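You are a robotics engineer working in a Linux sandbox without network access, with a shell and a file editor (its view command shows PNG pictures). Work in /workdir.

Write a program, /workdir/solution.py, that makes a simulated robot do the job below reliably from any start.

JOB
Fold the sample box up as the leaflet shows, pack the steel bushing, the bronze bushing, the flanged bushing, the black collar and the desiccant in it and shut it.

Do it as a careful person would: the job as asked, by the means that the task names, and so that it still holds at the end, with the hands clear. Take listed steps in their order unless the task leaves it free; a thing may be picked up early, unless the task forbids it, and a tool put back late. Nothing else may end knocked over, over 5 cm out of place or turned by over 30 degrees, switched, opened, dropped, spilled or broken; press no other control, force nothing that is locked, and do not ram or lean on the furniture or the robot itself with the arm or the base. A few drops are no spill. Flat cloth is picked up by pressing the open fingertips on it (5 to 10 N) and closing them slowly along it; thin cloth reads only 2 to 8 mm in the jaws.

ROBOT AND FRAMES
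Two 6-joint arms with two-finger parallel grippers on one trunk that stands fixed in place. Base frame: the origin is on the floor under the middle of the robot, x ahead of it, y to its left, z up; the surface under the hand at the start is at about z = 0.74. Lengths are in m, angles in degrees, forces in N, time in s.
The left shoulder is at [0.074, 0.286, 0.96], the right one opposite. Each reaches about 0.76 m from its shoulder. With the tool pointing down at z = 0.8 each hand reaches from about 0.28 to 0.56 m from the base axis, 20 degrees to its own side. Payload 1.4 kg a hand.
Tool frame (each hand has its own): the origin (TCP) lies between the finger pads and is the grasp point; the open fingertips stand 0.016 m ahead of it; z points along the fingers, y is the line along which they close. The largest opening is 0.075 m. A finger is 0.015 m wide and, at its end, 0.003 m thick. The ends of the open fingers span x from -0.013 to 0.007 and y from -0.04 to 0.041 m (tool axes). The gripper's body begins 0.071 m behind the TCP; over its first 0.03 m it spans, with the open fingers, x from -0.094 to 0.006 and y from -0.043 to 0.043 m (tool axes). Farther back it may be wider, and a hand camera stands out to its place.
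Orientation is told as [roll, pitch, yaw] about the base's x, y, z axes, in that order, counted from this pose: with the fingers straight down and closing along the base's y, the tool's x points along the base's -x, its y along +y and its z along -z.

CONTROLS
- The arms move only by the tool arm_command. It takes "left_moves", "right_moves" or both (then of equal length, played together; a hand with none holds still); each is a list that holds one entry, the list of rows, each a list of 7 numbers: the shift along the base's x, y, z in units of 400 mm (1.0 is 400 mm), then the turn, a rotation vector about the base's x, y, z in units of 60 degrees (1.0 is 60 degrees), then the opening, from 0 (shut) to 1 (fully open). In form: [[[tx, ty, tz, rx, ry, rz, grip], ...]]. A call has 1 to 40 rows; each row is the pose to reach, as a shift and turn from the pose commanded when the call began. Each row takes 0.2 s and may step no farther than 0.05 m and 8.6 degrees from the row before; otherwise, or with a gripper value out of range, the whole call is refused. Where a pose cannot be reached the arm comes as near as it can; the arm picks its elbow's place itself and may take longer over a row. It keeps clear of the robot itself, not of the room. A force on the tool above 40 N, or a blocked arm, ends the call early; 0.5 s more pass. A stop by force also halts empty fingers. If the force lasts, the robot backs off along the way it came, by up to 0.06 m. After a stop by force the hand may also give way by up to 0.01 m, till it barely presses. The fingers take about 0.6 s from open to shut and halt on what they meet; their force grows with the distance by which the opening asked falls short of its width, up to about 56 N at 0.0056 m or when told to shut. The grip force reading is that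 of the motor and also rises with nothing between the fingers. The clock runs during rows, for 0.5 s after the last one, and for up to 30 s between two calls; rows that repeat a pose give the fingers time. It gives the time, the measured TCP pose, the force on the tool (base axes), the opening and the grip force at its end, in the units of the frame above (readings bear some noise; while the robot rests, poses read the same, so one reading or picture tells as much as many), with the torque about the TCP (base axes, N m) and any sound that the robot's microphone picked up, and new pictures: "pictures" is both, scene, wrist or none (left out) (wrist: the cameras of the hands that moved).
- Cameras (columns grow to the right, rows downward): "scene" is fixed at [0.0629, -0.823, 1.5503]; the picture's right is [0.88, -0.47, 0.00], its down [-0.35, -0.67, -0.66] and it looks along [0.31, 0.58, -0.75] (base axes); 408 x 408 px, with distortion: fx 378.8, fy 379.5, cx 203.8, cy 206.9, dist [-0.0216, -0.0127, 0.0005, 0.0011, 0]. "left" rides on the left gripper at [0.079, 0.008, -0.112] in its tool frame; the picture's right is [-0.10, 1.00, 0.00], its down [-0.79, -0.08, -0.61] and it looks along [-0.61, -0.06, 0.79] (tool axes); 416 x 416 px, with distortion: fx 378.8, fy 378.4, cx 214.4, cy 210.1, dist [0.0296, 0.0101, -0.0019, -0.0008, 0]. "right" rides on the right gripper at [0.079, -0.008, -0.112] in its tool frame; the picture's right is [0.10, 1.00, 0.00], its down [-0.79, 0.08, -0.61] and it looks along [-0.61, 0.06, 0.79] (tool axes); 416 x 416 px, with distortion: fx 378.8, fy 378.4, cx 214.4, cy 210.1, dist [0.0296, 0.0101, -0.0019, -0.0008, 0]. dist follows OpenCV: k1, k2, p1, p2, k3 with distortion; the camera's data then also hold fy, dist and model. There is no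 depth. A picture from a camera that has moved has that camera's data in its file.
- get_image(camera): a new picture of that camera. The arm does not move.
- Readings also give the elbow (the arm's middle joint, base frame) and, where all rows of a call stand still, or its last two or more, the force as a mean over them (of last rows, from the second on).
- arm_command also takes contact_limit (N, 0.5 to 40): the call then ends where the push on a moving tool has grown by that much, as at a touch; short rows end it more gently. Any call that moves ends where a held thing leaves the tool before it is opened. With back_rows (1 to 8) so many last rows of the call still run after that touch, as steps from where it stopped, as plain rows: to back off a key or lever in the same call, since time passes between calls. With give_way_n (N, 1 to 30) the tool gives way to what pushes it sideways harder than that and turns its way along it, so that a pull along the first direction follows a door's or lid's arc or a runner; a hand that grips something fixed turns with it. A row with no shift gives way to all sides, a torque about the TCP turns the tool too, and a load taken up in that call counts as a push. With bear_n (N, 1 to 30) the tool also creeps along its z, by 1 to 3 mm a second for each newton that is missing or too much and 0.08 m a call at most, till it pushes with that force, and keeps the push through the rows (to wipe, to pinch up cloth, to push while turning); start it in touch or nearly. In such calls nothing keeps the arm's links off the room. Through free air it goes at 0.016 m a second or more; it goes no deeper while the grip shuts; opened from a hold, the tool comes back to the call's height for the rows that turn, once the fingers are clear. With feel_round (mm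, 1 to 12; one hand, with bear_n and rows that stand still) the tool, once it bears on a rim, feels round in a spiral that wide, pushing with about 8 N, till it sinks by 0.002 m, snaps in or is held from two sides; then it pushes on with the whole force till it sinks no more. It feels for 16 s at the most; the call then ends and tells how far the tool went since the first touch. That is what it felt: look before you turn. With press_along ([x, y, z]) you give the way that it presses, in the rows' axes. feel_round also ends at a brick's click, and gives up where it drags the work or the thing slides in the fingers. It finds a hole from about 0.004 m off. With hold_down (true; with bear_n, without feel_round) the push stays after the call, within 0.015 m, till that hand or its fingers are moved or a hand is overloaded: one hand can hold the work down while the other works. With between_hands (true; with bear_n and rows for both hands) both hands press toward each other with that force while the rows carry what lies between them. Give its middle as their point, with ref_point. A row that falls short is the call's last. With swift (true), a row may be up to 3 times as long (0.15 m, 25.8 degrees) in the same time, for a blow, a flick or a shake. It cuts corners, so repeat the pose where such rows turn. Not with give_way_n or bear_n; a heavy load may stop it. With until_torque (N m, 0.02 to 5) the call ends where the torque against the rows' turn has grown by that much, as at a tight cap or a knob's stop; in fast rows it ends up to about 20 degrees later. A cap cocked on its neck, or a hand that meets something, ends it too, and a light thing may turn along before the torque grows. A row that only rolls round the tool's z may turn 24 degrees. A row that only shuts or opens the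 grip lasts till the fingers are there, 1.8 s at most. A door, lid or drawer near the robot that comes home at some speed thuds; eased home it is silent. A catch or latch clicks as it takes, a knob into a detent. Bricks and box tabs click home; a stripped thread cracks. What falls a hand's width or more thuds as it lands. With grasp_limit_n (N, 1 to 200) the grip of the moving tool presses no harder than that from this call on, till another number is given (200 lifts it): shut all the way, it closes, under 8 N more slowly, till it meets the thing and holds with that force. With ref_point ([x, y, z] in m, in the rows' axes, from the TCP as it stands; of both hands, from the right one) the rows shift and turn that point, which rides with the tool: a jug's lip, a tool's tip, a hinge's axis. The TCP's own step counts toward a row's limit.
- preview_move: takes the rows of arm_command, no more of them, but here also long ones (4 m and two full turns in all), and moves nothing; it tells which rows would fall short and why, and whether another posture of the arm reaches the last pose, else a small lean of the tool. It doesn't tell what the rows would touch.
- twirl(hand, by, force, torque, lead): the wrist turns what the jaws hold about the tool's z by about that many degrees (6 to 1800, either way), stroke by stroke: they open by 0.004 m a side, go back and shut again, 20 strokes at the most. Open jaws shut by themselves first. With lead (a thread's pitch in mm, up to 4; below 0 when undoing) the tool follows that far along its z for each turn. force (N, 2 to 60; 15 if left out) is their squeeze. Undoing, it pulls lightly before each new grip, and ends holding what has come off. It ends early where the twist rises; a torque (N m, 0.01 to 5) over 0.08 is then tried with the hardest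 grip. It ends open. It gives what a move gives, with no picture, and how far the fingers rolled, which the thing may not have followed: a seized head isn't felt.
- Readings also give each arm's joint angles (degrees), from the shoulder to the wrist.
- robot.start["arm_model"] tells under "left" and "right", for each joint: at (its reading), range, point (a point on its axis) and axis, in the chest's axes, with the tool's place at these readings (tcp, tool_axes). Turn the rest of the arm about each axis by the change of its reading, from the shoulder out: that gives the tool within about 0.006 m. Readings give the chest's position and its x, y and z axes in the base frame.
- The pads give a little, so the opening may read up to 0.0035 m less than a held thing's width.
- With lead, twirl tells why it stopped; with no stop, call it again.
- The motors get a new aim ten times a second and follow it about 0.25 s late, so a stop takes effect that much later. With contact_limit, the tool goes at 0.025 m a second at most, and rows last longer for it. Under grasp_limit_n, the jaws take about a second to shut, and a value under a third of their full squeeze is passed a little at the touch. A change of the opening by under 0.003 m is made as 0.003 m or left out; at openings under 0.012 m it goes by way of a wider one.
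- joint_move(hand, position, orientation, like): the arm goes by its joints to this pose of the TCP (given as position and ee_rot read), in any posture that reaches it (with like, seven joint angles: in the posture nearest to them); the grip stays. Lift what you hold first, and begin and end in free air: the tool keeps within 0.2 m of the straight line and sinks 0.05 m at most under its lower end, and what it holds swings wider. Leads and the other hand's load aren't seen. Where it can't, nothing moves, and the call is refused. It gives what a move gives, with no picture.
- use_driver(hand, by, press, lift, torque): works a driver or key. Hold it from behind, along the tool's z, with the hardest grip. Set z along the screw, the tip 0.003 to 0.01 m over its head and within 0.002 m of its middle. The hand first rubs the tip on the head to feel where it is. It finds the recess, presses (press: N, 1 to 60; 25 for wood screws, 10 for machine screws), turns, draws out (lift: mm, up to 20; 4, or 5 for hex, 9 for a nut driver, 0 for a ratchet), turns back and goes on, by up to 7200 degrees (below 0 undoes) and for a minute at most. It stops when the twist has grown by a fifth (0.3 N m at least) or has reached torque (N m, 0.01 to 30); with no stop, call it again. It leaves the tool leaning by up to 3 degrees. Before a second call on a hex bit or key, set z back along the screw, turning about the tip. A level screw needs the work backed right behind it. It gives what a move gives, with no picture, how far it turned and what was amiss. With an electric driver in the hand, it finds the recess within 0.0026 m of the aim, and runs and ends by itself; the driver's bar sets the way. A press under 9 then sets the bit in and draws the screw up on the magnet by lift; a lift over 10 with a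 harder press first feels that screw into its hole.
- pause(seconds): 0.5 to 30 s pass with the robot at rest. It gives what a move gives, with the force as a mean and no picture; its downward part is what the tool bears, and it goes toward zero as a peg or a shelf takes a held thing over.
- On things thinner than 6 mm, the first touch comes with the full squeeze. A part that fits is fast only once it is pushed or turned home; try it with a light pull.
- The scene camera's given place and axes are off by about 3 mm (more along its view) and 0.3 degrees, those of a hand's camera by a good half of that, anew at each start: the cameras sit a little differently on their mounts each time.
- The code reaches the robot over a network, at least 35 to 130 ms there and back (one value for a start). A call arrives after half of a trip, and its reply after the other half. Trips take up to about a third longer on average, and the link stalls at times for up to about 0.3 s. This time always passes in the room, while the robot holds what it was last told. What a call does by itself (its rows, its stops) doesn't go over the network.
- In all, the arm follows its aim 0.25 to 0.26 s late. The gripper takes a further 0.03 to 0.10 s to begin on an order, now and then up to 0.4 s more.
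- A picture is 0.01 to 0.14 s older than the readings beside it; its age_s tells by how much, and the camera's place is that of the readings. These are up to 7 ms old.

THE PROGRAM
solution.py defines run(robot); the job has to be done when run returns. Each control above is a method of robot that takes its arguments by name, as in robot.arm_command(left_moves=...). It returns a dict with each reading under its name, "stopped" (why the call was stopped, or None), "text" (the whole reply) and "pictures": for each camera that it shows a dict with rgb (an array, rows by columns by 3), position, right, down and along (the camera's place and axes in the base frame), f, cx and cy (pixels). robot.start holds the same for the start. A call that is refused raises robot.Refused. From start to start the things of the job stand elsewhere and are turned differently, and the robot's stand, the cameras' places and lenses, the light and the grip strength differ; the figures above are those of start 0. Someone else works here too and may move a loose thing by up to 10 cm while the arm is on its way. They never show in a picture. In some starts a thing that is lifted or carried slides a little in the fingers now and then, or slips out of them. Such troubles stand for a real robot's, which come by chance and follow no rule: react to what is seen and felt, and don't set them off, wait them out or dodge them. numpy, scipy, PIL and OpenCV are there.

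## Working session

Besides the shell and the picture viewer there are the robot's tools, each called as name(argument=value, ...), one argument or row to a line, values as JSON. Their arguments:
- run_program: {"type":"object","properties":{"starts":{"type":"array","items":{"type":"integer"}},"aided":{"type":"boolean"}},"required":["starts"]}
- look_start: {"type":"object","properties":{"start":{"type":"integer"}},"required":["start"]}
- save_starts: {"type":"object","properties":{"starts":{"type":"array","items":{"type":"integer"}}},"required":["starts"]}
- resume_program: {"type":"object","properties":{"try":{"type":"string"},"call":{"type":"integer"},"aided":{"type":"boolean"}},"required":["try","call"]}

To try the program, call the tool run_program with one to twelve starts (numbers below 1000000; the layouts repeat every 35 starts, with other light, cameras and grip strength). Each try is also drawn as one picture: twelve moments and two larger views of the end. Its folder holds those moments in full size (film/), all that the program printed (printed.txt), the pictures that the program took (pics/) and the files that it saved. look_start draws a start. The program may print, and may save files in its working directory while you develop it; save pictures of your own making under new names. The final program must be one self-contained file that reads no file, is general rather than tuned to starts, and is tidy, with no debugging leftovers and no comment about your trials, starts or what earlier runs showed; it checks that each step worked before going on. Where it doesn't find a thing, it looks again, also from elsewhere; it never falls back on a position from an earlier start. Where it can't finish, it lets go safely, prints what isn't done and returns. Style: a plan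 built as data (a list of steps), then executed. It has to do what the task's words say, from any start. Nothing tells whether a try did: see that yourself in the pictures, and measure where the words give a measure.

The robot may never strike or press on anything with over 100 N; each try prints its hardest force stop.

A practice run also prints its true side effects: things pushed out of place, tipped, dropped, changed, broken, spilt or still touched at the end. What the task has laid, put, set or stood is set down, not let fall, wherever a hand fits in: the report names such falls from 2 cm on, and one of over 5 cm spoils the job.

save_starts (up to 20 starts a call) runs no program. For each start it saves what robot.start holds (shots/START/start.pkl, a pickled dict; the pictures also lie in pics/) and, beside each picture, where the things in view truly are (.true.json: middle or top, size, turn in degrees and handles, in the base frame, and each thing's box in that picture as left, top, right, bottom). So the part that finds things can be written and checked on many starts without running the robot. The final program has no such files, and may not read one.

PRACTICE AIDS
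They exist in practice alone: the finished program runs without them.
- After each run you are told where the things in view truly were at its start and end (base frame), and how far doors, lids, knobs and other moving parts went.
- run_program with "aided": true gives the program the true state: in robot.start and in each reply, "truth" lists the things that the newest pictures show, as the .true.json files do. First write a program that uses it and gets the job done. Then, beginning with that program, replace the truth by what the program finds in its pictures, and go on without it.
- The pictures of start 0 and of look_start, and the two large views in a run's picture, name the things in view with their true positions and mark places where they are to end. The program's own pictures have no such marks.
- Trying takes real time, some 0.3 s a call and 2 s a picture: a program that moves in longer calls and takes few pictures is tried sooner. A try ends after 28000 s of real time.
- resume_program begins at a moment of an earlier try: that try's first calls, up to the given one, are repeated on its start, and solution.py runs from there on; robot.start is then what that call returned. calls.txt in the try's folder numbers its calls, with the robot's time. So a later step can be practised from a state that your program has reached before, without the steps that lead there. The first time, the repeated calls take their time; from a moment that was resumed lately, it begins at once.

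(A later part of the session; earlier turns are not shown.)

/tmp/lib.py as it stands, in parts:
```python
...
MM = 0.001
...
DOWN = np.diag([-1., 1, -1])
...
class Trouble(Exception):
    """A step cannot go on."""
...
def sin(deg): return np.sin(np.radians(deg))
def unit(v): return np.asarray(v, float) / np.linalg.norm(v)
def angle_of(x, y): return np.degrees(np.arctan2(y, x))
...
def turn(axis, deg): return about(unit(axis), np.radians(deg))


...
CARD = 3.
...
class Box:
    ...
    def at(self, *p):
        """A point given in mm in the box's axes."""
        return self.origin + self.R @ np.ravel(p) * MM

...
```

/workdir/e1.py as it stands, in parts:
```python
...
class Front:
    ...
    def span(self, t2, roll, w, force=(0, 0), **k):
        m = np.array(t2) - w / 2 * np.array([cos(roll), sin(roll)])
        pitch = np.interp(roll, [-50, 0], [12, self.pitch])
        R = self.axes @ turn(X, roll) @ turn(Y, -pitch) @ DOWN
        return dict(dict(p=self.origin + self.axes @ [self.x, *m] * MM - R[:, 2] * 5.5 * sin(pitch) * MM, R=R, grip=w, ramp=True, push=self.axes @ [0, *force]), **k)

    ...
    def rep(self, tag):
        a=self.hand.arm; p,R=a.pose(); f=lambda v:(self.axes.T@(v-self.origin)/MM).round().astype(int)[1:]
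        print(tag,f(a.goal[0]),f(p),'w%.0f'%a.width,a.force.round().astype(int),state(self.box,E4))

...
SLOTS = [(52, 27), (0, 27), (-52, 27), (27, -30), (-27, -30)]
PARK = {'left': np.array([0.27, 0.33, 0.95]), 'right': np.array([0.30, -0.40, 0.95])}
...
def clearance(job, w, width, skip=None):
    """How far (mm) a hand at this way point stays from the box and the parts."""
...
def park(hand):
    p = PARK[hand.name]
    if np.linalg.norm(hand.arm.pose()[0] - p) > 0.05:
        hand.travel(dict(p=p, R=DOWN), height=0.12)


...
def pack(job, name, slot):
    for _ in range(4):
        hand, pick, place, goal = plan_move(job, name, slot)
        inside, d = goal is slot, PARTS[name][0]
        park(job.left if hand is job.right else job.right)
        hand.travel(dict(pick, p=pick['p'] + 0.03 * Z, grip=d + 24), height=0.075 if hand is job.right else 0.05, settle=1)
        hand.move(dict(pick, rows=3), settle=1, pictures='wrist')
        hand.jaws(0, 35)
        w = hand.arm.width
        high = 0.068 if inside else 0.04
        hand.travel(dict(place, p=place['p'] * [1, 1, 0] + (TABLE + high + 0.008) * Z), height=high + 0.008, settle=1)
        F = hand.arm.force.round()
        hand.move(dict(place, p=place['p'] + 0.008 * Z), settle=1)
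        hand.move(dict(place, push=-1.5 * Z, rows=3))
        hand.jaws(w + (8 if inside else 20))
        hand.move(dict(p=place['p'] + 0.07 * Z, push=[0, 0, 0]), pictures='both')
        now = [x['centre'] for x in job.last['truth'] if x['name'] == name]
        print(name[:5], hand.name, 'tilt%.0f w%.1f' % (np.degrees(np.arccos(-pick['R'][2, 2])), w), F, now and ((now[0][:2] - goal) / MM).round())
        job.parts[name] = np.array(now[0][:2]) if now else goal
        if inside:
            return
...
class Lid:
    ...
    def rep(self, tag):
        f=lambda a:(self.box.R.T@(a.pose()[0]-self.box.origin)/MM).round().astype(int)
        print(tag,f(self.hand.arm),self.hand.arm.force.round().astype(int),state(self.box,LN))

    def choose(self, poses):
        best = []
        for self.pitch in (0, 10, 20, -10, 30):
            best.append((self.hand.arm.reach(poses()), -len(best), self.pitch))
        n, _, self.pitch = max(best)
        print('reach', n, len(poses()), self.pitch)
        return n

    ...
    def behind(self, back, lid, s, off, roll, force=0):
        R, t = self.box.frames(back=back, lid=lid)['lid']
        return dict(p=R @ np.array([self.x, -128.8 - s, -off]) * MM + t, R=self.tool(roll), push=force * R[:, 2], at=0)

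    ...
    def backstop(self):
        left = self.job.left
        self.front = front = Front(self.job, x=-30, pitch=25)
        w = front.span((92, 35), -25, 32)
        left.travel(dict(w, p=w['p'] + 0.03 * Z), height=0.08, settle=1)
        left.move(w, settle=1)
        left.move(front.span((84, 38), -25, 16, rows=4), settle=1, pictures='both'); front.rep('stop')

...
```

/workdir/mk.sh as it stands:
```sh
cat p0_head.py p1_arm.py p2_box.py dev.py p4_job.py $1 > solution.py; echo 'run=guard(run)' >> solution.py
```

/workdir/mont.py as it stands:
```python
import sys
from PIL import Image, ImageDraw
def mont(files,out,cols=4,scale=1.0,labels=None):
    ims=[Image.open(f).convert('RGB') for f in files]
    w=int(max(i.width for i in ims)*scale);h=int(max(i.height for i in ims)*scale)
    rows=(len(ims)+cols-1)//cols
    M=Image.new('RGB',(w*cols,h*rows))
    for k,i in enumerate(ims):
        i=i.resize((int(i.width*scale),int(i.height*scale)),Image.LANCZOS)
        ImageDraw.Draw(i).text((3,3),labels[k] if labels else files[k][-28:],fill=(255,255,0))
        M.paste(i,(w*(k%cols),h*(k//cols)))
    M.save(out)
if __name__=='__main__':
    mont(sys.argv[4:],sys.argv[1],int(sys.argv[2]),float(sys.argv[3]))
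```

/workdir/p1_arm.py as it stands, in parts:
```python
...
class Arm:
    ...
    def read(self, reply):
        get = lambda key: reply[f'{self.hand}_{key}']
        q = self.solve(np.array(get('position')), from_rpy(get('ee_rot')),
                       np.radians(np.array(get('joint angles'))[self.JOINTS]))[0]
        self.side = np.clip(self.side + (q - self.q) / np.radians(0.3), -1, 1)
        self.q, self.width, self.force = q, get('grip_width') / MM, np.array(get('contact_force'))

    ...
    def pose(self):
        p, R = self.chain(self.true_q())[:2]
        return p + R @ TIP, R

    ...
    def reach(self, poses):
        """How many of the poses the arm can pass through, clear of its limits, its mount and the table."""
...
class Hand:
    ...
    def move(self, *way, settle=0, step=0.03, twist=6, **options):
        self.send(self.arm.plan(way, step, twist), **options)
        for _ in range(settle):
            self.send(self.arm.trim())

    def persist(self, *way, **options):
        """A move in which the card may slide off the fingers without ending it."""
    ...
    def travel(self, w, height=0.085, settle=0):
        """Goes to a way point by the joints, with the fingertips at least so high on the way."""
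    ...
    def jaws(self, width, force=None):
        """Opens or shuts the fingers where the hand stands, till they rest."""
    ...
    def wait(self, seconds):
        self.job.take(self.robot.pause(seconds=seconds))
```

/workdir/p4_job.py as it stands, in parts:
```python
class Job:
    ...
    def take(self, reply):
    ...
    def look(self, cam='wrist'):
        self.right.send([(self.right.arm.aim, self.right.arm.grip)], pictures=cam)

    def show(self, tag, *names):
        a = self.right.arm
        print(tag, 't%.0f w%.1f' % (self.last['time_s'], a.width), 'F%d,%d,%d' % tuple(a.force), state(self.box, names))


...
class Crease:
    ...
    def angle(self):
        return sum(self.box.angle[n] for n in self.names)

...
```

```bash
cd /workdir && python3 - <<'E'
s=open('e_lid.py').read()
s+='''
    def pin(self):
        left, box = self.job.left, self.box
        p = box.at(-25, -10, CARD + 2)
        radial = angle_of(*(p - left.arm.points[0])[:2])
        for tilt in (20, 26, 32, 38):
            for d in (0, -15, 15, -30):
                w = dict(p=p + 5 * sin(tilt) * MM * Z, R=turn(Z, radial + d) @ turn(Y, -tilt) @ DOWN, grip=0)
                if left.arm.reach([dict(w, p=p + 0.075 * Z), w]) == 2 and clearance(self.job, w, 0) > 8:
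                    print('pin', tilt, d)
                    left.travel(dict(w, p=w['p'] + 0.008 * Z), height=0.075, settle=1)
                    return left.move(w, dict(push=-18 * Z, at=0, rows=3))
        raise Trouble('no pin')

    def raise_back(self):
        hand, box = self.hand, self.box
        def held(back, up=0, force=0):
            frames = box.frames(back=back, lid=0, far_wing=88)
            R, t = frames['far wing']
            tool = box.R @ turn(X, 35 - back) @ turn(Y, -self.pitch) @ turn(Z, 90) @ DOWN
            return dict(p=R @ np.array([104, -171, CARD / 2]) * MM + t - tool[:, 2] * up * MM, R=tool, push=force * frames['lid'][0][:, 2])
        arc = lambda: [held(b, 0, min(2, b / 8)) for b in np.arange(0, 89, 4)]
        n = self.choose(lambda: [held(0, 60)] + arc()) - 1
        way = arc()[:n]
        hand.travel(dict(held(0, 40), grip=30), height=0.06, settle=1)
        hand.move(held(0), settle=1)
        hand.jaws(0, 50); self.rep('pinch')
        for i in range(0, n, 6):
            hand.persist(*way[i:i + 6], pictures='both'); self.rep('up')
        hand.wait(10)
        hand.persist(*way[:12:-1], held(48)); hand.jaws(30)
        hand.move(held(48, 45), pictures='both'); self.rep('free')
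'''
open('e_lid.py','w').write(s)
E
cat e_lock.py e_pack.py e_lid.py > e1.py; cat >> e1.py <<'E'

def run(robot):
    job=Job(robot,ns=89,fs=89,top=89,nfe=90,ffe=90,fr=89,nbe=82,fbe=80,nw=83,fw=83,fl=83,**{'in':90}); box=job.box
    job.parts={'steel bushing':np.array([.452,.182]),'bronze bushing':np.array([.378,.263]),'flanged bushing':np.array([.555,.176]),'black collar':np.array([.534,.37]),'desiccant':np.array([.618,.286])}
    lid=Lid(job); lid.pin(); lid.raise_back()
    job.left.move(dict(push=[0,0,0],rows=2)); park(job.left)
    for name,slot in zip(('steel bushing','bronze bushing','flanged bushing','black collar','desiccant'),(2,0,3,4,1)):
        pack(job,name,box.at(*SLOTS[slot],0)[:2])
    park(job.left); job.look('both'); job.show('packed')
E
sh mk.sh e1.py
```

```text
(no output)
```

resume_program(
  try="069_start18",
  call=493,
  aided=true,
)

```text
start 18: the program ran to its end; ended at 1138 s after 19 calls; force stops 0; side effects: ship box is still touched; picture: runs/074_start18/film.png
truly, at the start (base frame, m): sample box middle [0.44, -0.05, 0.741], turned 172.0 degrees; steel bushing middle [0.452, 0.182, 0.75], turned -140.0 degrees; sample box inside top [0.439, -0.052, 0.743], turned 172.0 degrees; bronze bushing middle [0.378, 0.263, 0.75], turned -98.0 degrees; flanged bushing middle [0.555, 0.176, 0.75], turned 108.0 degrees; black collar middle [0.534, 0.37, 0.748], turned 83.0 degrees; desiccant middle [0.618, 0.286, 0.75], turned -32.0 degrees; sample box right side middle [0.321, -0.034, 0.741], turned to 0.0 degrees (shut 90.0, open 0.0); sample box right front ear middle [0.336, 0.073, 0.741], turned to -0.0 degrees (shut 90.0, open 0.0); sample box right back ear middle [0.306, -0.137, 0.741], turned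 to 0.0 degrees (shut 90.0, open 0.0); sample box inner wall middle [0.461, 0.107, 0.741], turned to 0.0 degrees (shut 90.0, open 0.0); sample box front wall middle [0.454, 0.054, 0.741], turned to -0.0 degrees (shut 90.0, open 0.0); sample box wall top middle [0.458, 0.081, 0.741], turned to -0.0 degrees (shut 90.0, open 0.0); sample box back wall middle [0.425, -0.154, 0.741], turned to -0.0 degrees (shut 90.0, open 0.0); sample box right lid wing middle [0.302, -0.241, 0.741], turned to 0.0 degrees (shut 90.0, open 0.0); sample box lid middle [0.411, -0.253, 0.741], turned to 0.0 degrees (shut 90.0, open 0.0)
truly, at the end (base frame, m): sample box middle [0.382, -0.181, 0.741], turned 176.0 degrees; sample box inside top [0.382, -0.183, 0.743], turned 176.0 degrees; sample box right side middle [0.285, -0.175, 0.765], turned to 88.8 degrees (shut 90.0, open 0.0); sample box left lid wing middle [0.464, -0.361, 0.83], turned to 82.9 degrees (shut 90.0, open 0.0); sample box right back ear middle [0.306, -0.257, 0.765], turned to 83.8 degrees (shut 90.0, open 0.0); sample box inner wall middle [0.387, -0.107, 0.766], turned to 97.6 degrees (shut 90.0, open 0.0); sample box right front ear middle [0.32, -0.099, 0.766], turned to 89.6 degrees (shut 90.0, open 0.0); sample box back wall middle [0.375, -0.282, 0.755], turned to 35.9 degrees (shut 90.0, open 0.0); sample box front wall middle [0.388, -0.1, 0.765], turned to 89.5 degrees (shut 90.0, open 0.0); sample box wall top middle [0.387, -0.103, 0.789], turned to 81.5 degrees (shut 90.0, open 0.0); sample box left back ear middle [0.447, -0.267, 0.766], turned to 83.7 degrees (shut 90.0, open 0.0); sample box lid middle [0.37, -0.363, 0.814], turned to -0.0 degrees (shut 90.0, open 0.0); sample box left side middle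 [0.479, -0.188, 0.765], turned to 88.7 degrees (shut 90.0, open 0.0); sample box lid flap middle [0.366, -0.415, 0.876], turned to 82.7 degrees (shut 90.0, open 0.0); sample box right lid wing middle [0.276, -0.348, 0.83], turned to 83.0 degrees (shut 90.0, open 0.0); leaflet middle [0.764, 0.003, 0.873], turned -103.0 degrees
truly, parts that move: sample box right side turns from 90 (shut) to 0 (open) degrees: 0 at the start, 0 to 89.2 on the way, 88.8 at the end; sample box right front ear turns from 90 (shut) to 0 (open) degrees: -0 at the start, -0 to 89.6 on the way, 89.6 at the end; sample box right back ear turns from 90 (shut) to 0 (open) degrees: 0 at the start, 0 to 88.8 on the way, 83.8 at the end; sample box inner wall turns from 90 (shut) to 0 (open) degrees: 0 at the start, 0 to 97.6 on the way, 97.6 at the end; sample box front wall turns from 90 (shut) to 0 (open) degrees: -0 at the start, -0 to 89.5 on the way, 89.5 at the end; sample box wall top turns from 90 (shut) to 0 (open) degrees: -0 at the start, -0 to 88.7 on the way, 81.5 at the end; sample box back wall turns from 90 (shut) to 0 (open) degrees: -0 at the start, -0.2 to 80.4 on the way, 35.9 at the end; sample box right lid wing turns from 90 (shut) to 0 (open) degrees: 0 at the start, 0 to 139.9 on the way, 83 at the end
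pin 26 0
reach 24 24 10
pinch [  92 -173   15] [-1 -2  0] |383 -181 -3.5 0| bk=0 lid=0 fl=83 nw=83 fw=98 nbe=82 fbe=79 fr=89
up [  90 -162   39] [ 5 -3 -4] |383 -181 -3.5 0| bk=14 lid=6 fl=83 nw=83 fw=99 nbe=82 fbe=79 fr=89
up [  90 -139   67] [-3 -4 -2] |382 -181 -3.9 0| bk=38 lid=7 fl=83 nw=83 fw=99 nbe=84 fbe=84 fr=90
up [  91 -105   86] [-4 -6 -1] |382 -182 -4.0 0| bk=63 lid=5 fl=83 nw=83 fw=99 nbe=87 fbe=87 fr=90
up [ 90 -77  88] [ -2 -10   2] |382 -181 -4.0 0| bk=80 lid=6 fl=83 nw=83 fw=99 nbe=89 fbe=89 fr=90
free [  90 -121  123] [ 0 -1 -2] |382 -181 -3.9 0| bk=36 lid=-0 fl=83 nw=83 fw=83 nbe=84 fbe=84 fr=90
ERR row 3 (row 3: the arm would meet the other arm; short by 0.023 m and 4.0 degrees)
```

```bash
cd /workdir
tail -1 runs/074_start18/calls.txt; python3 - <<'E'
s=open('e_lid.py').read()
s+='''
    def close(self):
        hand, b0, box = self.hand, self.box.angle['back'], self.box
        first = lambda: [dict(p=box.at(self.x, -290, 175), R=self.tool(0), grip=0), dict(p=box.at(self.x, -290, 125), R=self.tool(15)), self.behind(b0, 0, 165, 28, 38), self.behind(b0, 0, 118, 14, 38)]
        path = [(50, 4, 112, 38, 0.5), (65, 10, 100, 38, 1), (78, 12, 65, 38, 1.5), (86, 20, 50, 38, 2), (88, 30, 50, 36, 2), (88, 40, 50, 34, 2), (88, 48, 52, 32, 2), (88, 55, 55, 30, 2), (88, 62, 58, 28, 2), (88, 70, 60, 26, 2), (88, 78, 60, 24, 2)]
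        arc = lambda: [dict(self.behind(b, l, s, 2, r, f), rows=3) for b, l, s, r, f in path]
        self.choose(lambda: first() + arc())
        hand.travel(first()[0], height=0.175)
        hand.move(*first()[1:], pictures='both'); self.rep('under')
        for w, p in zip(arc(), path):
            hand.persist(w, pictures='both')
            if p[1] > 10: self.rep('%d %d' % p[:2])
'''
open('e_lid.py','w').write(s)
E
cat e_lock.py e_pack.py e_lid.py > e1.py; cat >> e1.py <<'E'

def run(robot):
    job=Job(robot,ns=89,fs=89,top=82,nfe=90,ffe=90,fr=89,nbe=84,fbe=84,nw=83,fw=83,fl=83,bk=36,**{'in':97}); box=job.box
    job.parts={'steel bushing':np.array([.452,.182]),'bronze bushing':np.array([.378,.263]),'flanged bushing':np.array([.555,.176]),'black collar':np.array([.534,.37]),'desiccant':np.array([.618,.286])}
    job.right.travel(dict(p=PARK['right'],R=DOWN),height=0.19)
    park(job.left)
    job.right.travel(dict(p=box.at(0,40,190),R=DOWN),height=0.19)
    PARK['right']=box.at(-60,-20,200)
    PARK['right']=np.array([0.25,-0.36,0.96])
    for name,slot in zip(('steel bushing','bronze bushing','flanged bushing','black collar','desiccant'),(1,0,3,4,2)):
        pack(job,name,box.at(*SLOTS[slot],0)[:2])
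    park(job.left); job.look('both'); job.show('packed')
    lid=Lid(job); job.right.travel(dict(p=box.at(-20,-200,200),R=DOWN),height=0.19); lid.backstop(); lid.close()
E
python3 - <<'E'
s=open('/workdir/e1.py').read()
s=s.replace("hand.travel(dict(p=p, R=DOWN), height=0.12)","hand.travel(dict(p=p, R=DOWN), height=0.19)")
s=s.replace("        park(job.left if hand is job.right else job.right)\n","        park(job.left if hand is job.right else job.right)\n        if hand is job.right and hand.arm.pose()[0][1] < -0.3: hand.travel(dict(p=job.box.at(0,40,190),R=DOWN),height=0.19)\n")
open('/workdir/e1.py','w').write(s)
E
sh mk.sh e1.py
```

```text
512 1138.3 s arm_command
```

resume_program(
  try="074_start18",
  call=512,
  aided=true,
)

```text
start 18: the program ran to its end; ended at 1141 s after 3 calls; force stops 0; side effects: none; picture: runs/075_start18/film.png
truly, at the start (base frame, m): sample box middle [0.44, -0.05, 0.741], turned 172.0 degrees; steel bushing middle [0.452, 0.182, 0.75], turned -140.0 degrees; sample box inside top [0.439, -0.052, 0.743], turned 172.0 degrees; bronze bushing middle [0.378, 0.263, 0.75], turned -98.0 degrees; flanged bushing middle [0.555, 0.176, 0.75], turned 108.0 degrees; black collar middle [0.534, 0.37, 0.748], turned 83.0 degrees; desiccant middle [0.618, 0.286, 0.75], turned -32.0 degrees; sample box right side middle [0.321, -0.034, 0.741], turned to 0.0 degrees (shut 90.0, open 0.0); sample box right front ear middle [0.336, 0.073, 0.741], turned to -0.0 degrees (shut 90.0, open 0.0); sample box right back ear middle [0.306, -0.137, 0.741], turned to 0.0 degrees (shut 90.0, open 0.0); sample box inner wall middle [0.461, 0.107, 0.741], turned to 0.0 degrees (shut 90.0, open 0.0); sample box front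 wall middle [0.454, 0.054, 0.741], turned to -0.0 degrees (shut 90.0, open 0.0); sample box wall top middle [0.458, 0.081, 0.741], turned to -0.0 degrees (shut 90.0, open 0.0); sample box back wall middle [0.425, -0.154, 0.741], turned to -0.0 degrees (shut 90.0, open 0.0); sample box right lid wing middle [0.302, -0.241, 0.741], turned to 0.0 degrees (shut 90.0, open 0.0); sample box lid middle [0.411, -0.253, 0.741], turned to 0.0 degrees (shut 90.0, open 0.0)
truly, at the end (base frame, m): sample box middle [0.382, -0.181, 0.741], turned 176.0 degrees; steel bushing middle [0.452, 0.182, 0.75], turned -140.0 degrees; bronze bushing middle [0.378, 0.263, 0.75], turned -98.0 degrees; black collar middle [0.534, 0.37, 0.748], turned 83.0 degrees; desiccant middle [0.618, 0.286, 0.75], turned -32.0 degrees; sample box right side middle [0.285, -0.175, 0.765], turned to 88.8 degrees (shut 90.0, open 0.0); sample box right back ear middle [0.306, -0.257, 0.766], turned to 83.8 degrees (shut 90.0, open 0.0); sample box left lid wing middle [0.464, -0.361, 0.83], turned to 82.9 degrees (shut 90.0, open 0.0); sample box inner wall middle [0.387, -0.107, 0.766], turned to 97.6 degrees (shut 90.0, open 0.0); sample box back wall middle [0.375, -0.282, 0.755], turned to 35.9 degrees (shut 90.0, open 0.0); sample box wall top middle [0.387, -0.103, 0.789], turned to 81.5 degrees (shut 90.0, open 0.0); sample box left back ear middle [0.447, -0.267, 0.766], turned to 83.7 degrees (shut 90.0, open 0.0); sample box lid middle [0.37, -0.363, 0.814], turned to -0.1 degrees (shut 90.0, open 0.0); sample box left side middle [0.479, -0.188, 0.765], turned to 88.7 degrees (shut 90.0, open 0.0); sample box left front ear middle [0.455, -0.108, 0.766], turned to 89.8 degrees (shut 90.0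, open 0.0); sample box lid flap middle [0.366, -0.415, 0.876], turned to 82.7 degrees (shut 90.0, open 0.0)
truly, parts that move: sample box right side turns from 90 (shut) to 0 (open) degrees: 0 at the start, 0 to 89.1 on the way, 88.8 at the end; sample box right front ear turns from 90 (shut) to 0 (open) degrees: -0 at the start, -0 to -0 on the way, -0 at the end; sample box right back ear turns from 90 (shut) to 0 (open) degrees: 0 at the start, 0 to 88.8 on the way, 83.8 at the end; sample box inner wall turns from 90 (shut) to 0 (open) degrees: 0 at the start, 0 to 97.6 on the way, 97.6 at the end; sample box front wall turns from 90 (shut) to 0 (open) degrees: -0 at the start, -0 to -0 on the way, -0 at the end; sample box wall top turns from 90 (shut) to 0 (open) degrees: -0 at the start, -0 to 81.5 on the way, 81.5 at the end; sample box back wall turns from 90 (shut) to 0 (open) degrees: -0 at the start, -0 to 80.4 on the way, 35.9 at the end; sample box right lid wing turns from 90 (shut) to 0 (open) degrees: 0 at the start, 0 to 83 on the way, 82.9 at the end
ERR row 1 (row 1: the arm would meet the other arm; short by 0.009 m and 0.0 degrees)
```

```bash
cd /workdir && python3 mont.py v/m.png 2 1.0 $(ls runs/074_start18/film/* | sed -n '9p;12p'); python3 - <<'E'
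from PIL import Image
im=Image.open('/workdir/runs/074_start18/film.png'); print(im.size)
E
```

```text
(1280, 1000)
```

View /workdir/v/m.png

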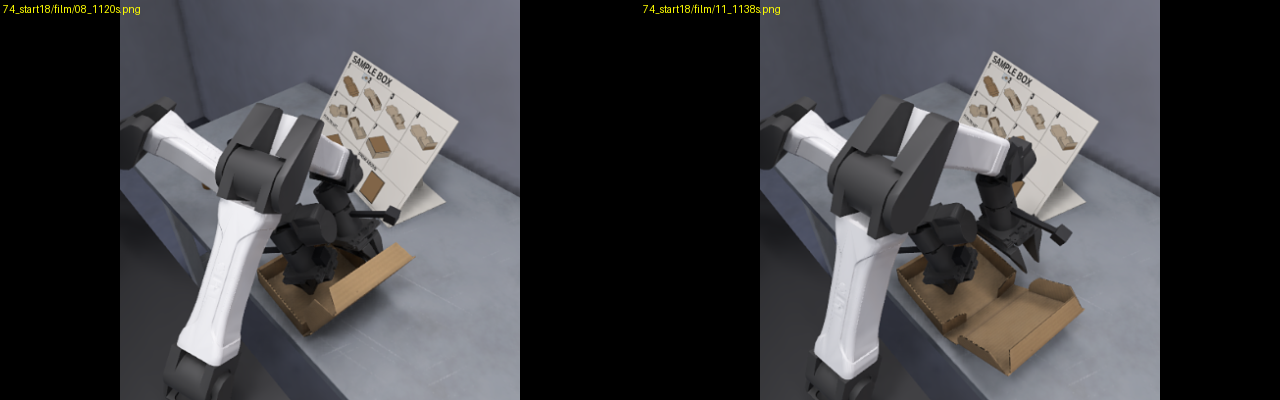

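```bash
cd /workdir
cat e_lock.py e_pack.py e_lid.py > e1.py; cat >> e1.py <<'E'

def run(robot):
    job=Job(robot,ns=89,fs=89,top=82,nfe=90,ffe=90,fr=89,nbe=84,fbe=84,nw=83,fw=83,fl=83,bk=36,**{'in':97}); box=job.box
    job.parts={'steel bushing':np.array([.452,.182]),'bronze bushing':np.array([.378,.263]),'flanged bushing':np.array([.555,.176]),'black collar':np.array([.534,.37]),'desiccant':np.array([.618,.286])}
    p,R=job.left.arm.pose(); back=unit((job.left.arm.points[0]-p)*[1,1,0])
    job.left.move(dict(p=p+0.06*Z+0.03*back),dict(p=p+0.07*Z+0.17*back))
    park(job.left)
    PARK['right']=box.at(0,-60,130)
    for name,slot in zip(('steel bushing','bronze bushing','flanged bushing','black collar','desiccant'),(1,0,3,4,2)):
        pack(job,name,box.at(*SLOTS[slot],0)[:2])
    park(job.left); job.look('both'); job.show('packed')
    lid=Lid(job); job.right.travel(dict(p=box.at(-20,-200,200),R=DOWN),height=0.19); lid.backstop(); lid.close()
E
sh mk.sh e1.py
```

```text
(no output)
```

resume_program(
  try="074_start18",
  call=512,
  aided=true,
)

```text
start 18: the program ran to its end; ended at 1398 s after 186 calls; force stops 0; side effects: ship box inner is still touched; ship box lid is still touched; ship box flap is still touched; picture: runs/076_start18/film.png
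truly, at the start (base frame, m): sample box middle [0.44, -0.05, 0.741], turned 172.0 degrees; steel bushing middle [0.452, 0.182, 0.75], turned -140.0 degrees; sample box inside top [0.439, -0.052, 0.743], turned 172.0 degrees; bronze bushing middle [0.378, 0.263, 0.75], turned -98.0 degrees; flanged bushing middle [0.555, 0.176, 0.75], turned 108.0 degrees; black collar middle [0.534, 0.37, 0.748], turned 83.0 degrees; desiccant middle [0.618, 0.286, 0.75], turned -32.0 degrees; sample box right side middle [0.321, -0.034, 0.741], turned to 0.0 degrees (shut 90.0, open 0.0); sample box right front ear middle [0.336, 0.073, 0.741], turned to -0.0 degrees (shut 90.0, open 0.0); sample box right back ear middle [0.306, -0.137, 0.741], turned to 0.0 degrees (shut 90.0, open 0.0); sample box inner wall middle [0.461, 0.107, 0.741], turned to 0.0 degrees (shut 90.0, open 0.0); sample box front wall middle [0.454, 0.054, 0.741], turned to -0.0 degrees (shut 90.0, open 0.0); sample box wall top middle [0.458, 0.081, 0.741], turned to -0.0 degrees (shut 90.0, open 0.0); sample box back wall middle [0.425, -0.154, 0.741], turned to -0.0 degrees (shut 90.0, open 0.0); sample box right lid wing middle [0.302, -0.241, 0.741], turned to 0.0 degrees (shut 90.0, open 0.0); sample box lid middle [0.411, -0.253, 0.741], turned to 0.0 degrees (shut 90.0, open 0.0)
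truly, at the end (base frame, m): sample box middle [0.382, -0.176, 0.741], turned 175.0 degrees; steel bushing middle [0.387, -0.154, 0.753], turned 141.0 degrees; sample box inside top [0.382, -0.177, 0.743], turned 175.0 degrees; bronze bushing middle [0.438, -0.156, 0.753], turned 175.0 degrees; flanged bushing middle [0.408, -0.212, 0.753], turned -58.0 degrees; black collar middle [0.352, -0.206, 0.751], turned -5.0 degrees; desiccant middle [0.329, -0.149, 0.753], turned -125.0 degrees; sample box wall top middle [0.389, -0.097, 0.789], turned to 81.4 degrees (shut 90.0, open 0.0); sample box lid middle [0.381, -0.192, 0.829], turned to 57.7 degrees (shut 90.0, open 0.0); sample box right front ear middle [0.321, -0.092, 0.766], turned to 89.6 degrees (shut 90.0, open 0.0); sample box front wall middle [0.389, -0.094, 0.765], turned to 89.5 degrees (shut 90.0, open 0.0); sample box inner wall middle [0.388, -0.101, 0.766], turned to 97.7 degrees (shut 90.0, open 0.0); sample box back wall middle [0.376, -0.257, 0.765], turned to 90.6 degrees (shut 90.0, open 0.0); sample box lid flap middle [0.387, -0.114, 0.854], turned to 81.1 degrees (shut 90.0, open 0.0); sample box right lid wing middle [0.289, -0.172, 0.815], turned to 86.5 degrees (shut 90.0, open 0.0); sample box right side middle [0.286, -0.168, 0.765], turned to 88.8 degrees (shut 90.0, open 0.0)
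truly, parts that move: sample box right side turns from 90 (shut) to 0 (open) degrees: 0 at the start, 0 to 88.8 on the way, 88.8 at the end; sample box right front ear turns from 90 (shut) to 0 (open) degrees: -0 at the start, -0 to 89.6 on the way, 89.6 at the end; sample box right back ear turns from 90 (shut) to 0 (open) degrees: 0 at the start, 0 to 83.8 on the way, 83.8 at the end; sample box inner wall turns from 90 (shut) to 0 (open) degrees: 0 at the start, 0 to 97.7 on the way, 97.7 at the end; sample box front wall turns from 90 (shut) to 0 (open) degrees: -0 at the start, -0 to 89.5 on the way, 89.5 at the end; sample box wall top turns from 90 (shut) to 0 (open) degrees: -0 at the start, -0 to 81.5 on the way, 81.4 at the end; sample box back wall turns from 90 (shut) to 0 (open) degrees: -0 at the start, -0 to 90.6 on the way, 90.6 at the end; sample box right lid wing turns from 90 (shut) to 0 (open) degrees: 0 at the start, 0 to 86.5 on the way, 86.5 at the end
steel left tilt0 w43.3 [ 3. -2. -4.] [-3.  4.]
steel right tilt0 w43.7 [-0. -1. -5.] [ 3. -6.]
bronz left tilt0 w37.4 [-4.  4. -1.] [ 2. -3.]
bronz right tilt0 w37.4 [-1.  0. -4.] [ 2. -3.]
flang left tilt0 w35.1 [-0.  0. -5.] [-1. -2.]
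flang right tilt0 w35.5 [-1. -1. -4.] [ 1. -4.]
black left tilt0 w46.0 [ 4. -5. -3.] [-3.  2.]
black right tilt0 w46.0 [ 1.  1. -4.] [-0. -2.]
desic left tilt20 w36.3 [ 0.  0. -3.] [-5.  2.]
desic right tilt0 w36.3 [-5. -1.  0.] [-3. -4.]
packed t1368 w44.5 F0,0,-2 |382 -181 -3.9 0| fr=90 top=82 in=98 bk=36 fl=83 ns=89 nfe=90 nbe=84 nw=83 fs=89 ffe=90 fbe=84 fw=83
stop [77 43] [75 42] w16 [ 0  0 -3] |382 -181 -3.9 0| fr=90 top=82 in=98 ns=89 fs=89
reach 15 15 0
under [ -23 -220   87] [ 3 -3  0] |382 -181 -3.9 0| bk=36 lid=1 fl=83 nw=83 fw=83 nbe=84 fbe=84 fr=90
78 12 [-25 -93 117] [ 0 -2  2] |382 -181 -3.8 0| bk=84 lid=6 fl=83 nw=83 fw=83 nbe=84 fbe=84 fr=90
86 20 [-23 -75  96] [ 0 -4  3] |382 -180 -4.2 0| bk=90 lid=12 fl=83 nw=83 fw=83 nbe=84 fbe=84 fr=90
88 30 [-20 -72  93] [ 3 -6  0] |382 -178 -4.6 0| bk=91 lid=16 fl=83 nw=83 fw=83 nbe=84 fbe=84 fr=90
88 40 [-19 -66  88] [ 4 -6  0] |382 -177 -4.5 0| bk=91 lid=25 fl=83 nw=83 fw=83 nbe=84 fbe=84 fr=90
88 48 [-19 -60  84] [ 4 -5  1] |382 -177 -4.6 0| bk=91 lid=34 fl=83 nw=83 fw=83 nbe=84 fbe=84 fr=90
88 55 [-19 -55  81] [ 3 -5  1] |382 -177 -4.6 0| bk=91 lid=43 fl=83 nw=83 fw=83 nbe=84 fbe=84 fr=90
88 62 [-19 -51  77] [ 4 -5  1] |382 -176 -4.5 0| bk=91 lid=49 fl=83 nw=86 fw=83 nbe=84 fbe=84 fr=90
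88 70 [-19 -46  72] [ 0 -6  7] |382 -176 -4.6 0| bk=91 lid=57 fl=83 nw=86 fw=83 nbe=84 fbe=84 fr=90
88 78 [-19 -46  71] [ 0 -9 16] |382 -176 -4.6 0| bk=91 lid=58 fl=81 nw=86 fw=83 nbe=84 fbe=84 fr=90
```

```bash
cd /workdir && tail -12 runs/076_start18/calls.txt | tr '\n' ' '; ls runs/076_start18/pics | tail -4; python3 - <<'E'
from PIL import Image
import glob
im=Image.open('/workdir/runs/076_start18/film.png'); 
a=im.crop((0,600,1280,1000)); 
f=sorted(glob.glob('/workdir/runs/076_start18/pics/*.png'))[-2:]
M=Image.new('RGB',(1280,816)); M.paste(a,(0,0))
for k,x in enumerate(f): M.paste(Image.open(x),(416*k,400))
M.save('/workdir/v/m.png')
E
```

```text
687 1384.4 s arm_command 688 1385.6 s arm_command 689 1386.8 s arm_command 690 1388.0 s arm_command 691 1389.2 s arm_command 692 1390.3 s arm_command 693 1391.5 s arm_command 694 1392.7 s arm_command 695 1394.0 s arm_command 696 1395.2 s arm_command 697 1396.3 s arm_command 698 1397.5 s arm_command 770_right.json
770_right.png
770_scene.json
770_scene.png
```

View /workdir/v/m.png

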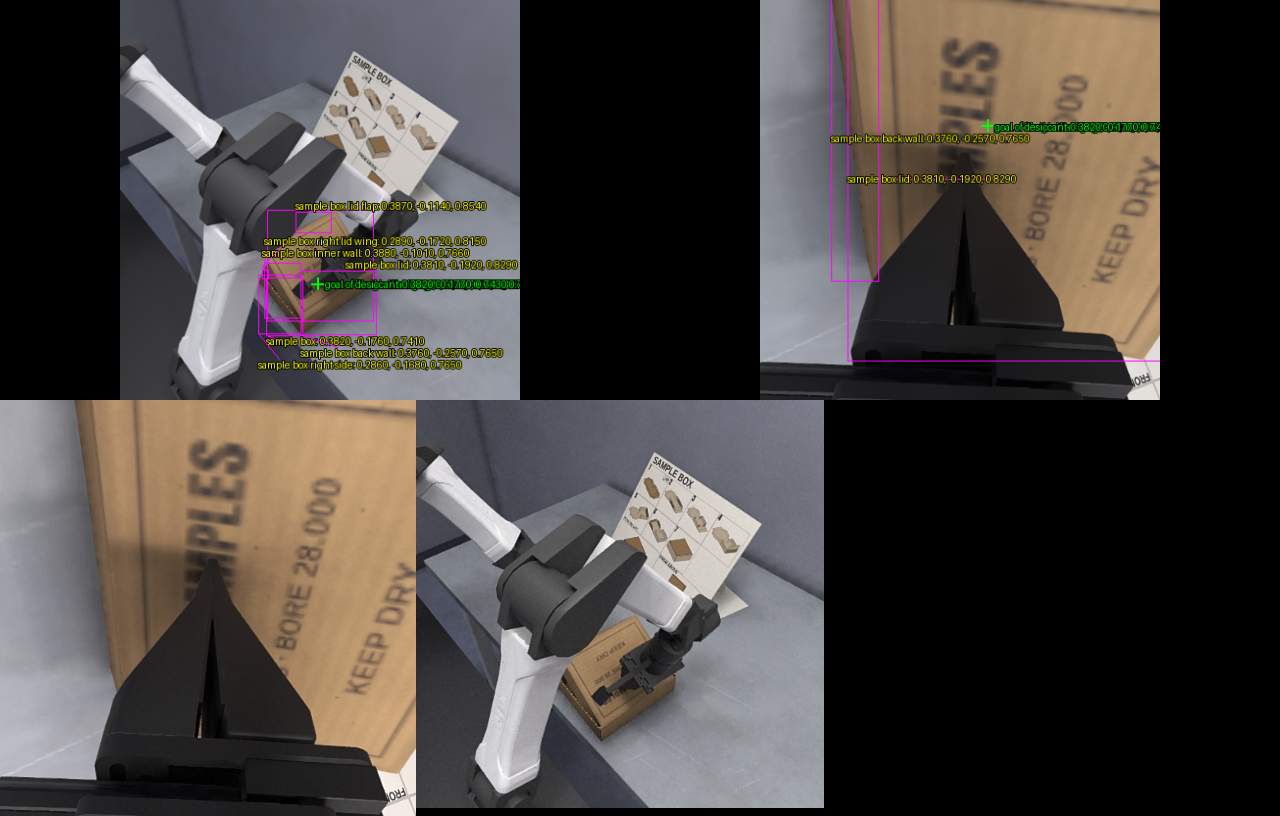

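```bash
cd /workdir
cat e_lock.py e_pack.py e_lid.py > e1.py; cat >> e1.py <<'E'

def run(robot):
    job=Job(robot,ns=89,fs=89,top=82,nfe=90,ffe=90,fr=89,nbe=84,fbe=84,nw=86,fw=83,fl=83,bk=90,lid=58,**{'in':97}); box=job.box
    job.take(robot.get_image(camera='left'))
    lid=Lid(job); front=Front(job,x=-30,pitch=25); left,hand=job.left,job.right
    hand.move(lid.behind(88,45,90,2,30,2),pictures='both'); lid.rep('re')
    left.move(front.span((90,62),-40,10),front.span((92,45),-55,0),front.span((86,38),-55,0),settle=1,pictures='both'); front.rep('stop')
    for l in (55,62,68,74,80):
        hand.persist(dict(lid.behind(88,l,95,2,25,2),rows=3),pictures='both'); job.take(robot.get_image(camera='left')); lid.rep('%d'%l)
E
sh mk.sh e1.py
```

```text
(no output)
```

resume_program(
  try="076_start18",
  call=698,
  aided=true,
)

```text
start 18: the program crashed; ended at 1401 s after 3 calls; force stops 0; side effects: ship box lid is still touched; ship box flap is still touched; picture: runs/077_start18/film.png
truly, at the start (base frame, m): sample box middle [0.44, -0.05, 0.741], turned 172.0 degrees; steel bushing middle [0.452, 0.182, 0.75], turned -140.0 degrees; sample box inside top [0.439, -0.052, 0.743], turned 172.0 degrees; bronze bushing middle [0.378, 0.263, 0.75], turned -98.0 degrees; flanged bushing middle [0.555, 0.176, 0.75], turned 108.0 degrees; black collar middle [0.534, 0.37, 0.748], turned 83.0 degrees; desiccant middle [0.618, 0.286, 0.75], turned -32.0 degrees; sample box right side middle [0.321, -0.034, 0.741], turned to 0.0 degrees (shut 90.0, open 0.0); sample box right front ear middle [0.336, 0.073, 0.741], turned to -0.0 degrees (shut 90.0, open 0.0); sample box right back ear middle [0.306, -0.137, 0.741], turned to 0.0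 degrees (shut 90.0, open 0.0); sample box inner wall middle [0.461, 0.107, 0.741], turned to 0.0 degrees (shut 90.0, open 0.0); sample box front wall middle [0.454, 0.054, 0.741], turned to -0.0 degrees (shut 90.0, open 0.0); sample box wall top middle [0.458, 0.081, 0.741], turned to -0.0 degrees (shut 90.0, open 0.0); sample box back wall middle [0.425, -0.154, 0.741], turned to -0.0 degrees (shut 90.0, open 0.0); sample box right lid wing middle [0.302, -0.241, 0.741], turned to 0.0 degrees (shut 90.0, open 0.0); sample box lid middle [0.411, -0.253, 0.741], turned to 0.0 degrees (shut 90.0, open 0.0)
truly, at the end (base frame, m): sample box middle [0.382, -0.177, 0.741], turned 176.0 degrees; steel bushing middle [0.387, -0.155, 0.753], turned 142.0 degrees; sample box inside top [0.382, -0.178, 0.743], turned 176.0 degrees; bronze bushing middle [0.438, -0.157, 0.753], turned 175.0 degrees; flanged bushing middle [0.404, -0.212, 0.753], turned -58.0 degrees; black collar middle [0.355, -0.207, 0.751], turned -5.0 degrees; desiccant middle [0.328, -0.149, 0.753], turned -125.0 degrees; sample box wall top middle [0.389, -0.098, 0.789], turned to 81.4 degrees (shut 90.0, open 0.0); sample box right front ear middle [0.321, -0.093, 0.766], turned to 89.6 degrees (shut 90.0, open 0.0); sample box lid middle [0.382, -0.186, 0.816], turned to 68.1 degrees (shut 90.0, open 0.0); sample box front wall middle [0.389, -0.095, 0.765], turned to 89.5 degrees (shut 90.0, open 0.0); sample box inner wall middle [0.388, -0.102, 0.766], turned to 97.6 degrees (shut 90.0, open 0.0); sample box lid flap middle [0.388, -0.11, 0.826], turned to 93.6 degrees (shut 90.0, open 0.0); sample box back wall middle [0.376, -0.258, 0.765], turned to 90.5 degrees (shut 90.0, open 0.0); sample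 box right lid wing middle [0.29, -0.17, 0.801], turned to 86.9 degrees (shut 90.0, open 0.0); sample box right side middle [0.286, -0.169, 0.765], turned to 88.8 degrees (shut 90.0, open 0.0)
truly, parts that move: sample box right side turns from 90 (shut) to 0 (open) degrees: 0 at the start, 0 to 88.8 on the way, 88.8 at the end; sample box right front ear turns from 90 (shut) to 0 (open) degrees: -0 at the start, -0 to 89.6 on the way, 89.6 at the end; sample box right back ear turns from 90 (shut) to 0 (open) degrees: 0 at the start, 0 to 90.1 on the way, 90.1 at the end; sample box inner wall turns from 90 (shut) to 0 (open) degrees: 0 at the start, 0 to 97.6 on the way, 97.6 at the end; sample box front wall turns from 90 (shut) to 0 (open) degrees: -0 at the start, -0 to 89.5 on the way, 89.5 at the end; sample box wall top turns from 90 (shut) to 0 (open) degrees: -0 at the start, -0 to 81.5 on the way, 81.4 at the end; sample box back wall turns from 90 (shut) to 0 (open) degrees: -0 at the start, -0 to 90.6 on the way, 90.5 at the end; sample box right lid wing turns from 90 (shut) to 0 (open) degrees: 0 at the start, 0 to 86.9 on the way, 86.9 at the end
Traceback (most recent call last):
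  File "solution.py", line 511, in run
    try: f(robot)
         ~^^^^^^^
  File "solution.py", line 938, in run
    job.take(robot.get_image(camera='left'))
    ~~~~~~~~^^^^^^^^^^^^^^^^^^^^^^^^^^^^^^^^
  File "solution.py", line 355, in take
    hand.arm.read(reply)
    ~~~~~~~~~~~~~^^^^^^^
  File "solution.py", line 95, in read
    q = self.solve(np.array(get('position')), from_rpy(get('ee_rot')),
                            ~~~^^^^^^^^^^^^
  File "solution.py", line 94, in <lambda>
    get = lambda key: reply[f'{self.hand}_{key}']
                      ~~~~~^^^^^^^^^^^^^^^^^^^^^^
KeyError: 'left_position'
```

```bash
cd /workdir && tail -3 runs/077_start18/calls.txt; ls runs/077_start18/pics | tail -2; cat e_lock.py e_pack.py e_lid.py > e1.py; cat >> e1.py <<'E'

def run(robot):
    job=Job(robot,ns=89,fs=89,top=82,nfe=90,ffe=90,fr=89,nbe=84,fbe=84,nw=86,fw=83,fl=83,bk=90,lid=58,**{'in':97}); box=job.box
    robot.get_image(camera='left')
    lid=Lid(job); front=Front(job,x=-30,pitch=25); left,hand=job.left,job.right
    hand.move(lid.behind(88,66,90,4,30,1),pictures='both'); lid.rep('re')
    for l in (74,80,84):
        hand.persist(dict(lid.behind(88,l,95,2,25,2.5),rows=3),pictures='both'); robot.get_image(camera='left'); lid.rep('%d'%l)
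    left.move(front.span((88,62),-25,16),front.span((100,70),-40,10),front.span((94,45),-55,0),front.span((87,38),-55,0),settle=1,pictures='both'); front.rep('stop')
    for f in (3,6,10):
        hand.persist(dict(lid.behind(90,90,95,2,25,f),rows=4),pictures='both'); lid.rep('F%d'%f)
    hand.wait(10)
    hand.persist(dict(push=[0,0,0],rows=3),lid.behind(90,90,95,70,25),pictures='both'); lid.rep('off')
    left.move(front.span((130,70),-55,0),pictures='both')
    hand.wait(20); job.look('both'); lid.rep('end')
E
sh mk.sh e1.py
```

```text
699 1399.8 s joint_move
700 1400.6 s joint_move
701 1400.6 s get_image
778_left.json
778_left.png
```

resume_program(
  try="076_start18",
  call=698,
  aided=true,
)

```text
start 18: the program ran to its end; ended at 1410 s after 13 calls; force stops 0; side effects: ship box front is still touched; ship box lid is still touched; picture: runs/078_start18/film.png
truly, at the start (base frame, m): sample box middle [0.44, -0.05, 0.741], turned 172.0 degrees; steel bushing middle [0.452, 0.182, 0.75], turned -140.0 degrees; sample box inside top [0.439, -0.052, 0.743], turned 172.0 degrees; bronze bushing middle [0.378, 0.263, 0.75], turned -98.0 degrees; flanged bushing middle [0.555, 0.176, 0.75], turned 108.0 degrees; black collar middle [0.534, 0.37, 0.748], turned 83.0 degrees; desiccant middle [0.618, 0.286, 0.75], turned -32.0 degrees; sample box right side middle [0.321, -0.034, 0.741], turned to 0.0 degrees (shut 90.0, open 0.0); sample box right front ear middle [0.336, 0.073, 0.741], turned to -0.0 degrees (shut 90.0, open 0.0); sample box right back ear middle [0.306, -0.137, 0.741], turned to 0.0 degrees (shut 90.0, open 0.0); sample box inner wall middle [0.461, 0.107, 0.741], turned to 0.0 degrees (shut 90.0,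 open 0.0); sample box front wall middle [0.454, 0.054, 0.741], turned to -0.0 degrees (shut 90.0, open 0.0); sample box wall top middle [0.458, 0.081, 0.741], turned to -0.0 degrees (shut 90.0, open 0.0); sample box back wall middle [0.425, -0.154, 0.741], turned to -0.0 degrees (shut 90.0, open 0.0); sample box right lid wing middle [0.302, -0.241, 0.741], turned to 0.0 degrees (shut 90.0, open 0.0); sample box lid middle [0.411, -0.253, 0.741], turned to 0.0 degrees (shut 90.0, open 0.0)
truly, at the end (base frame, m): sample box middle [0.392, -0.167, 0.741], turned -178.0 degrees; black collar middle [0.368, -0.2, 0.751], turned 2.0 degrees; desiccant middle [0.335, -0.145, 0.753], turned -119.0 degrees; sample box lid middle [0.392, -0.171, 0.794], turned to 85.7 degrees (shut 90.0, open 0.0); sample box wall top middle [0.389, -0.089, 0.789], turned to 81.0 degrees (shut 90.0, open 0.0); sample box lid flap middle [0.39, -0.095, 0.779], turned to 94.2 degrees (shut 90.0, open 0.0); sample box front wall middle [0.389, -0.085, 0.765], turned to 90.5 degrees (shut 90.0, open 0.0); sample box inner wall middle [0.389, -0.092, 0.766], turned to 98.0 degrees (shut 90.0, open 0.0); sample box right lid wing middle [0.299, -0.17, 0.776], turned to 87.4 degrees (shut 90.0, open 0.0); sample box right side middle [0.295, -0.17, 0.765], turned to 88.9 degrees (shut 90.0, open 0.0); sample box back wall middle [0.395, -0.248, 0.765], turned to 90.5 degrees (shut 90.0, open 0.0); sample box left side middle [0.489, -0.163, 0.765], turned to 88.9 degrees (shut 90.0, open 0.0); leaflet middle [0.764, 0.003, 0.873], turned -103.0 degrees
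truly, parts that move: sample box right side turns from 90 (shut) to 0 (open) degrees: 0 at the start, 0 to 88.9 on the way, 88.9 at the end; sample box right front ear turns from 90 (shut) to 0 (open) degrees: -0 at the start, -0 to 89.6 on the way, 89.6 at the end; sample box right back ear turns from 90 (shut) to 0 (open) degrees: 0 at the start, 0 to 0 on the way, 0 at the end; sample box inner wall turns from 90 (shut) to 0 (open) degrees: 0 at the start, 0 to 98 on the way, 98 at the end; sample box front wall turns from 90 (shut) to 0 (open) degrees: -0 at the start, -0 to 90.5 on the way, 90.5 at the end; sample box wall top turns from 90 (shut) to 0 (open) degrees: -0 at the start, -0 to 81.4 on the way, 81 at the end; sample box back wall turns from 90 (shut) to 0 (open) degrees: -0 at the start, -0 to 90.6 on the way, 90.5 at the end; sample box right lid wing turns from 90 (shut) to 0 (open) degrees: 0 at the start, 0 to 87.4 on the way, 87.4 at the end
re [-20 -16  89] [-1 -3 -3] |382 -174 -4.9 0| bk=90 lid=59 fl=88 nw=87 fw=83 nbe=84 fbe=84 fr=89
74 [-22  -4  79] [-4 -5  6] |382 -173 -5.3 0| bk=91 lid=69 fl=97 nw=87 fw=83 nbe=84 fbe=84 fr=90
80 [-22   0  68] [ 0 -4  7] |382 -173 -5.2 0| bk=90 lid=77 fl=106 nw=87 fw=83 nbe=84 fbe=84 fr=90
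84 [-22   1  62] [ 1 -4  6] |382 -173 -5.1 0| bk=90 lid=82 fl=107 nw=87 fw=83 nbe=84 fbe=84 fr=90
resume right [ 0. -1.  1.]
ERR stopped in row 1 (left hand): the held thing left the tool; the commanded pose is now the measured one
```

```bash
cd /workdir && tail -1 runs/078_start18/calls.txt; cat e_lock.py e_pack.py e_lid.py > e1.py; cat >> e1.py <<'E'

def run(robot):
    job=Job(robot,ns=89,fs=89,top=82,nfe=90,ffe=90,fr=89,nbe=84,fbe=84,nw=86,fw=83,fl=94,bk=90,lid=86,**{'in':97}); box=job.box
    lid=Lid(job); front=Front(job,x=-30,pitch=25); left,hand=job.left,job.right
    lid.rep('re')
    left.persist(front.span((130,80),-45,10),pictures='both'); lid.rep('left')
    for f in (3,6,10):
        hand.persist(dict(lid.behind(90,90,105,2,15,f),rows=4),pictures='both'); lid.rep('F%d'%f)
    hand.wait(10)
    hand.persist(dict(push=[0,0,0],rows=3),lid.behind(90,90,105,70,15),pictures='both'); lid.rep('off')
    hand.wait(30); job.look('both'); lid.rep('end')
E
sh mk.sh e1.py
```

```text
711 1410.0 s arm_command
```

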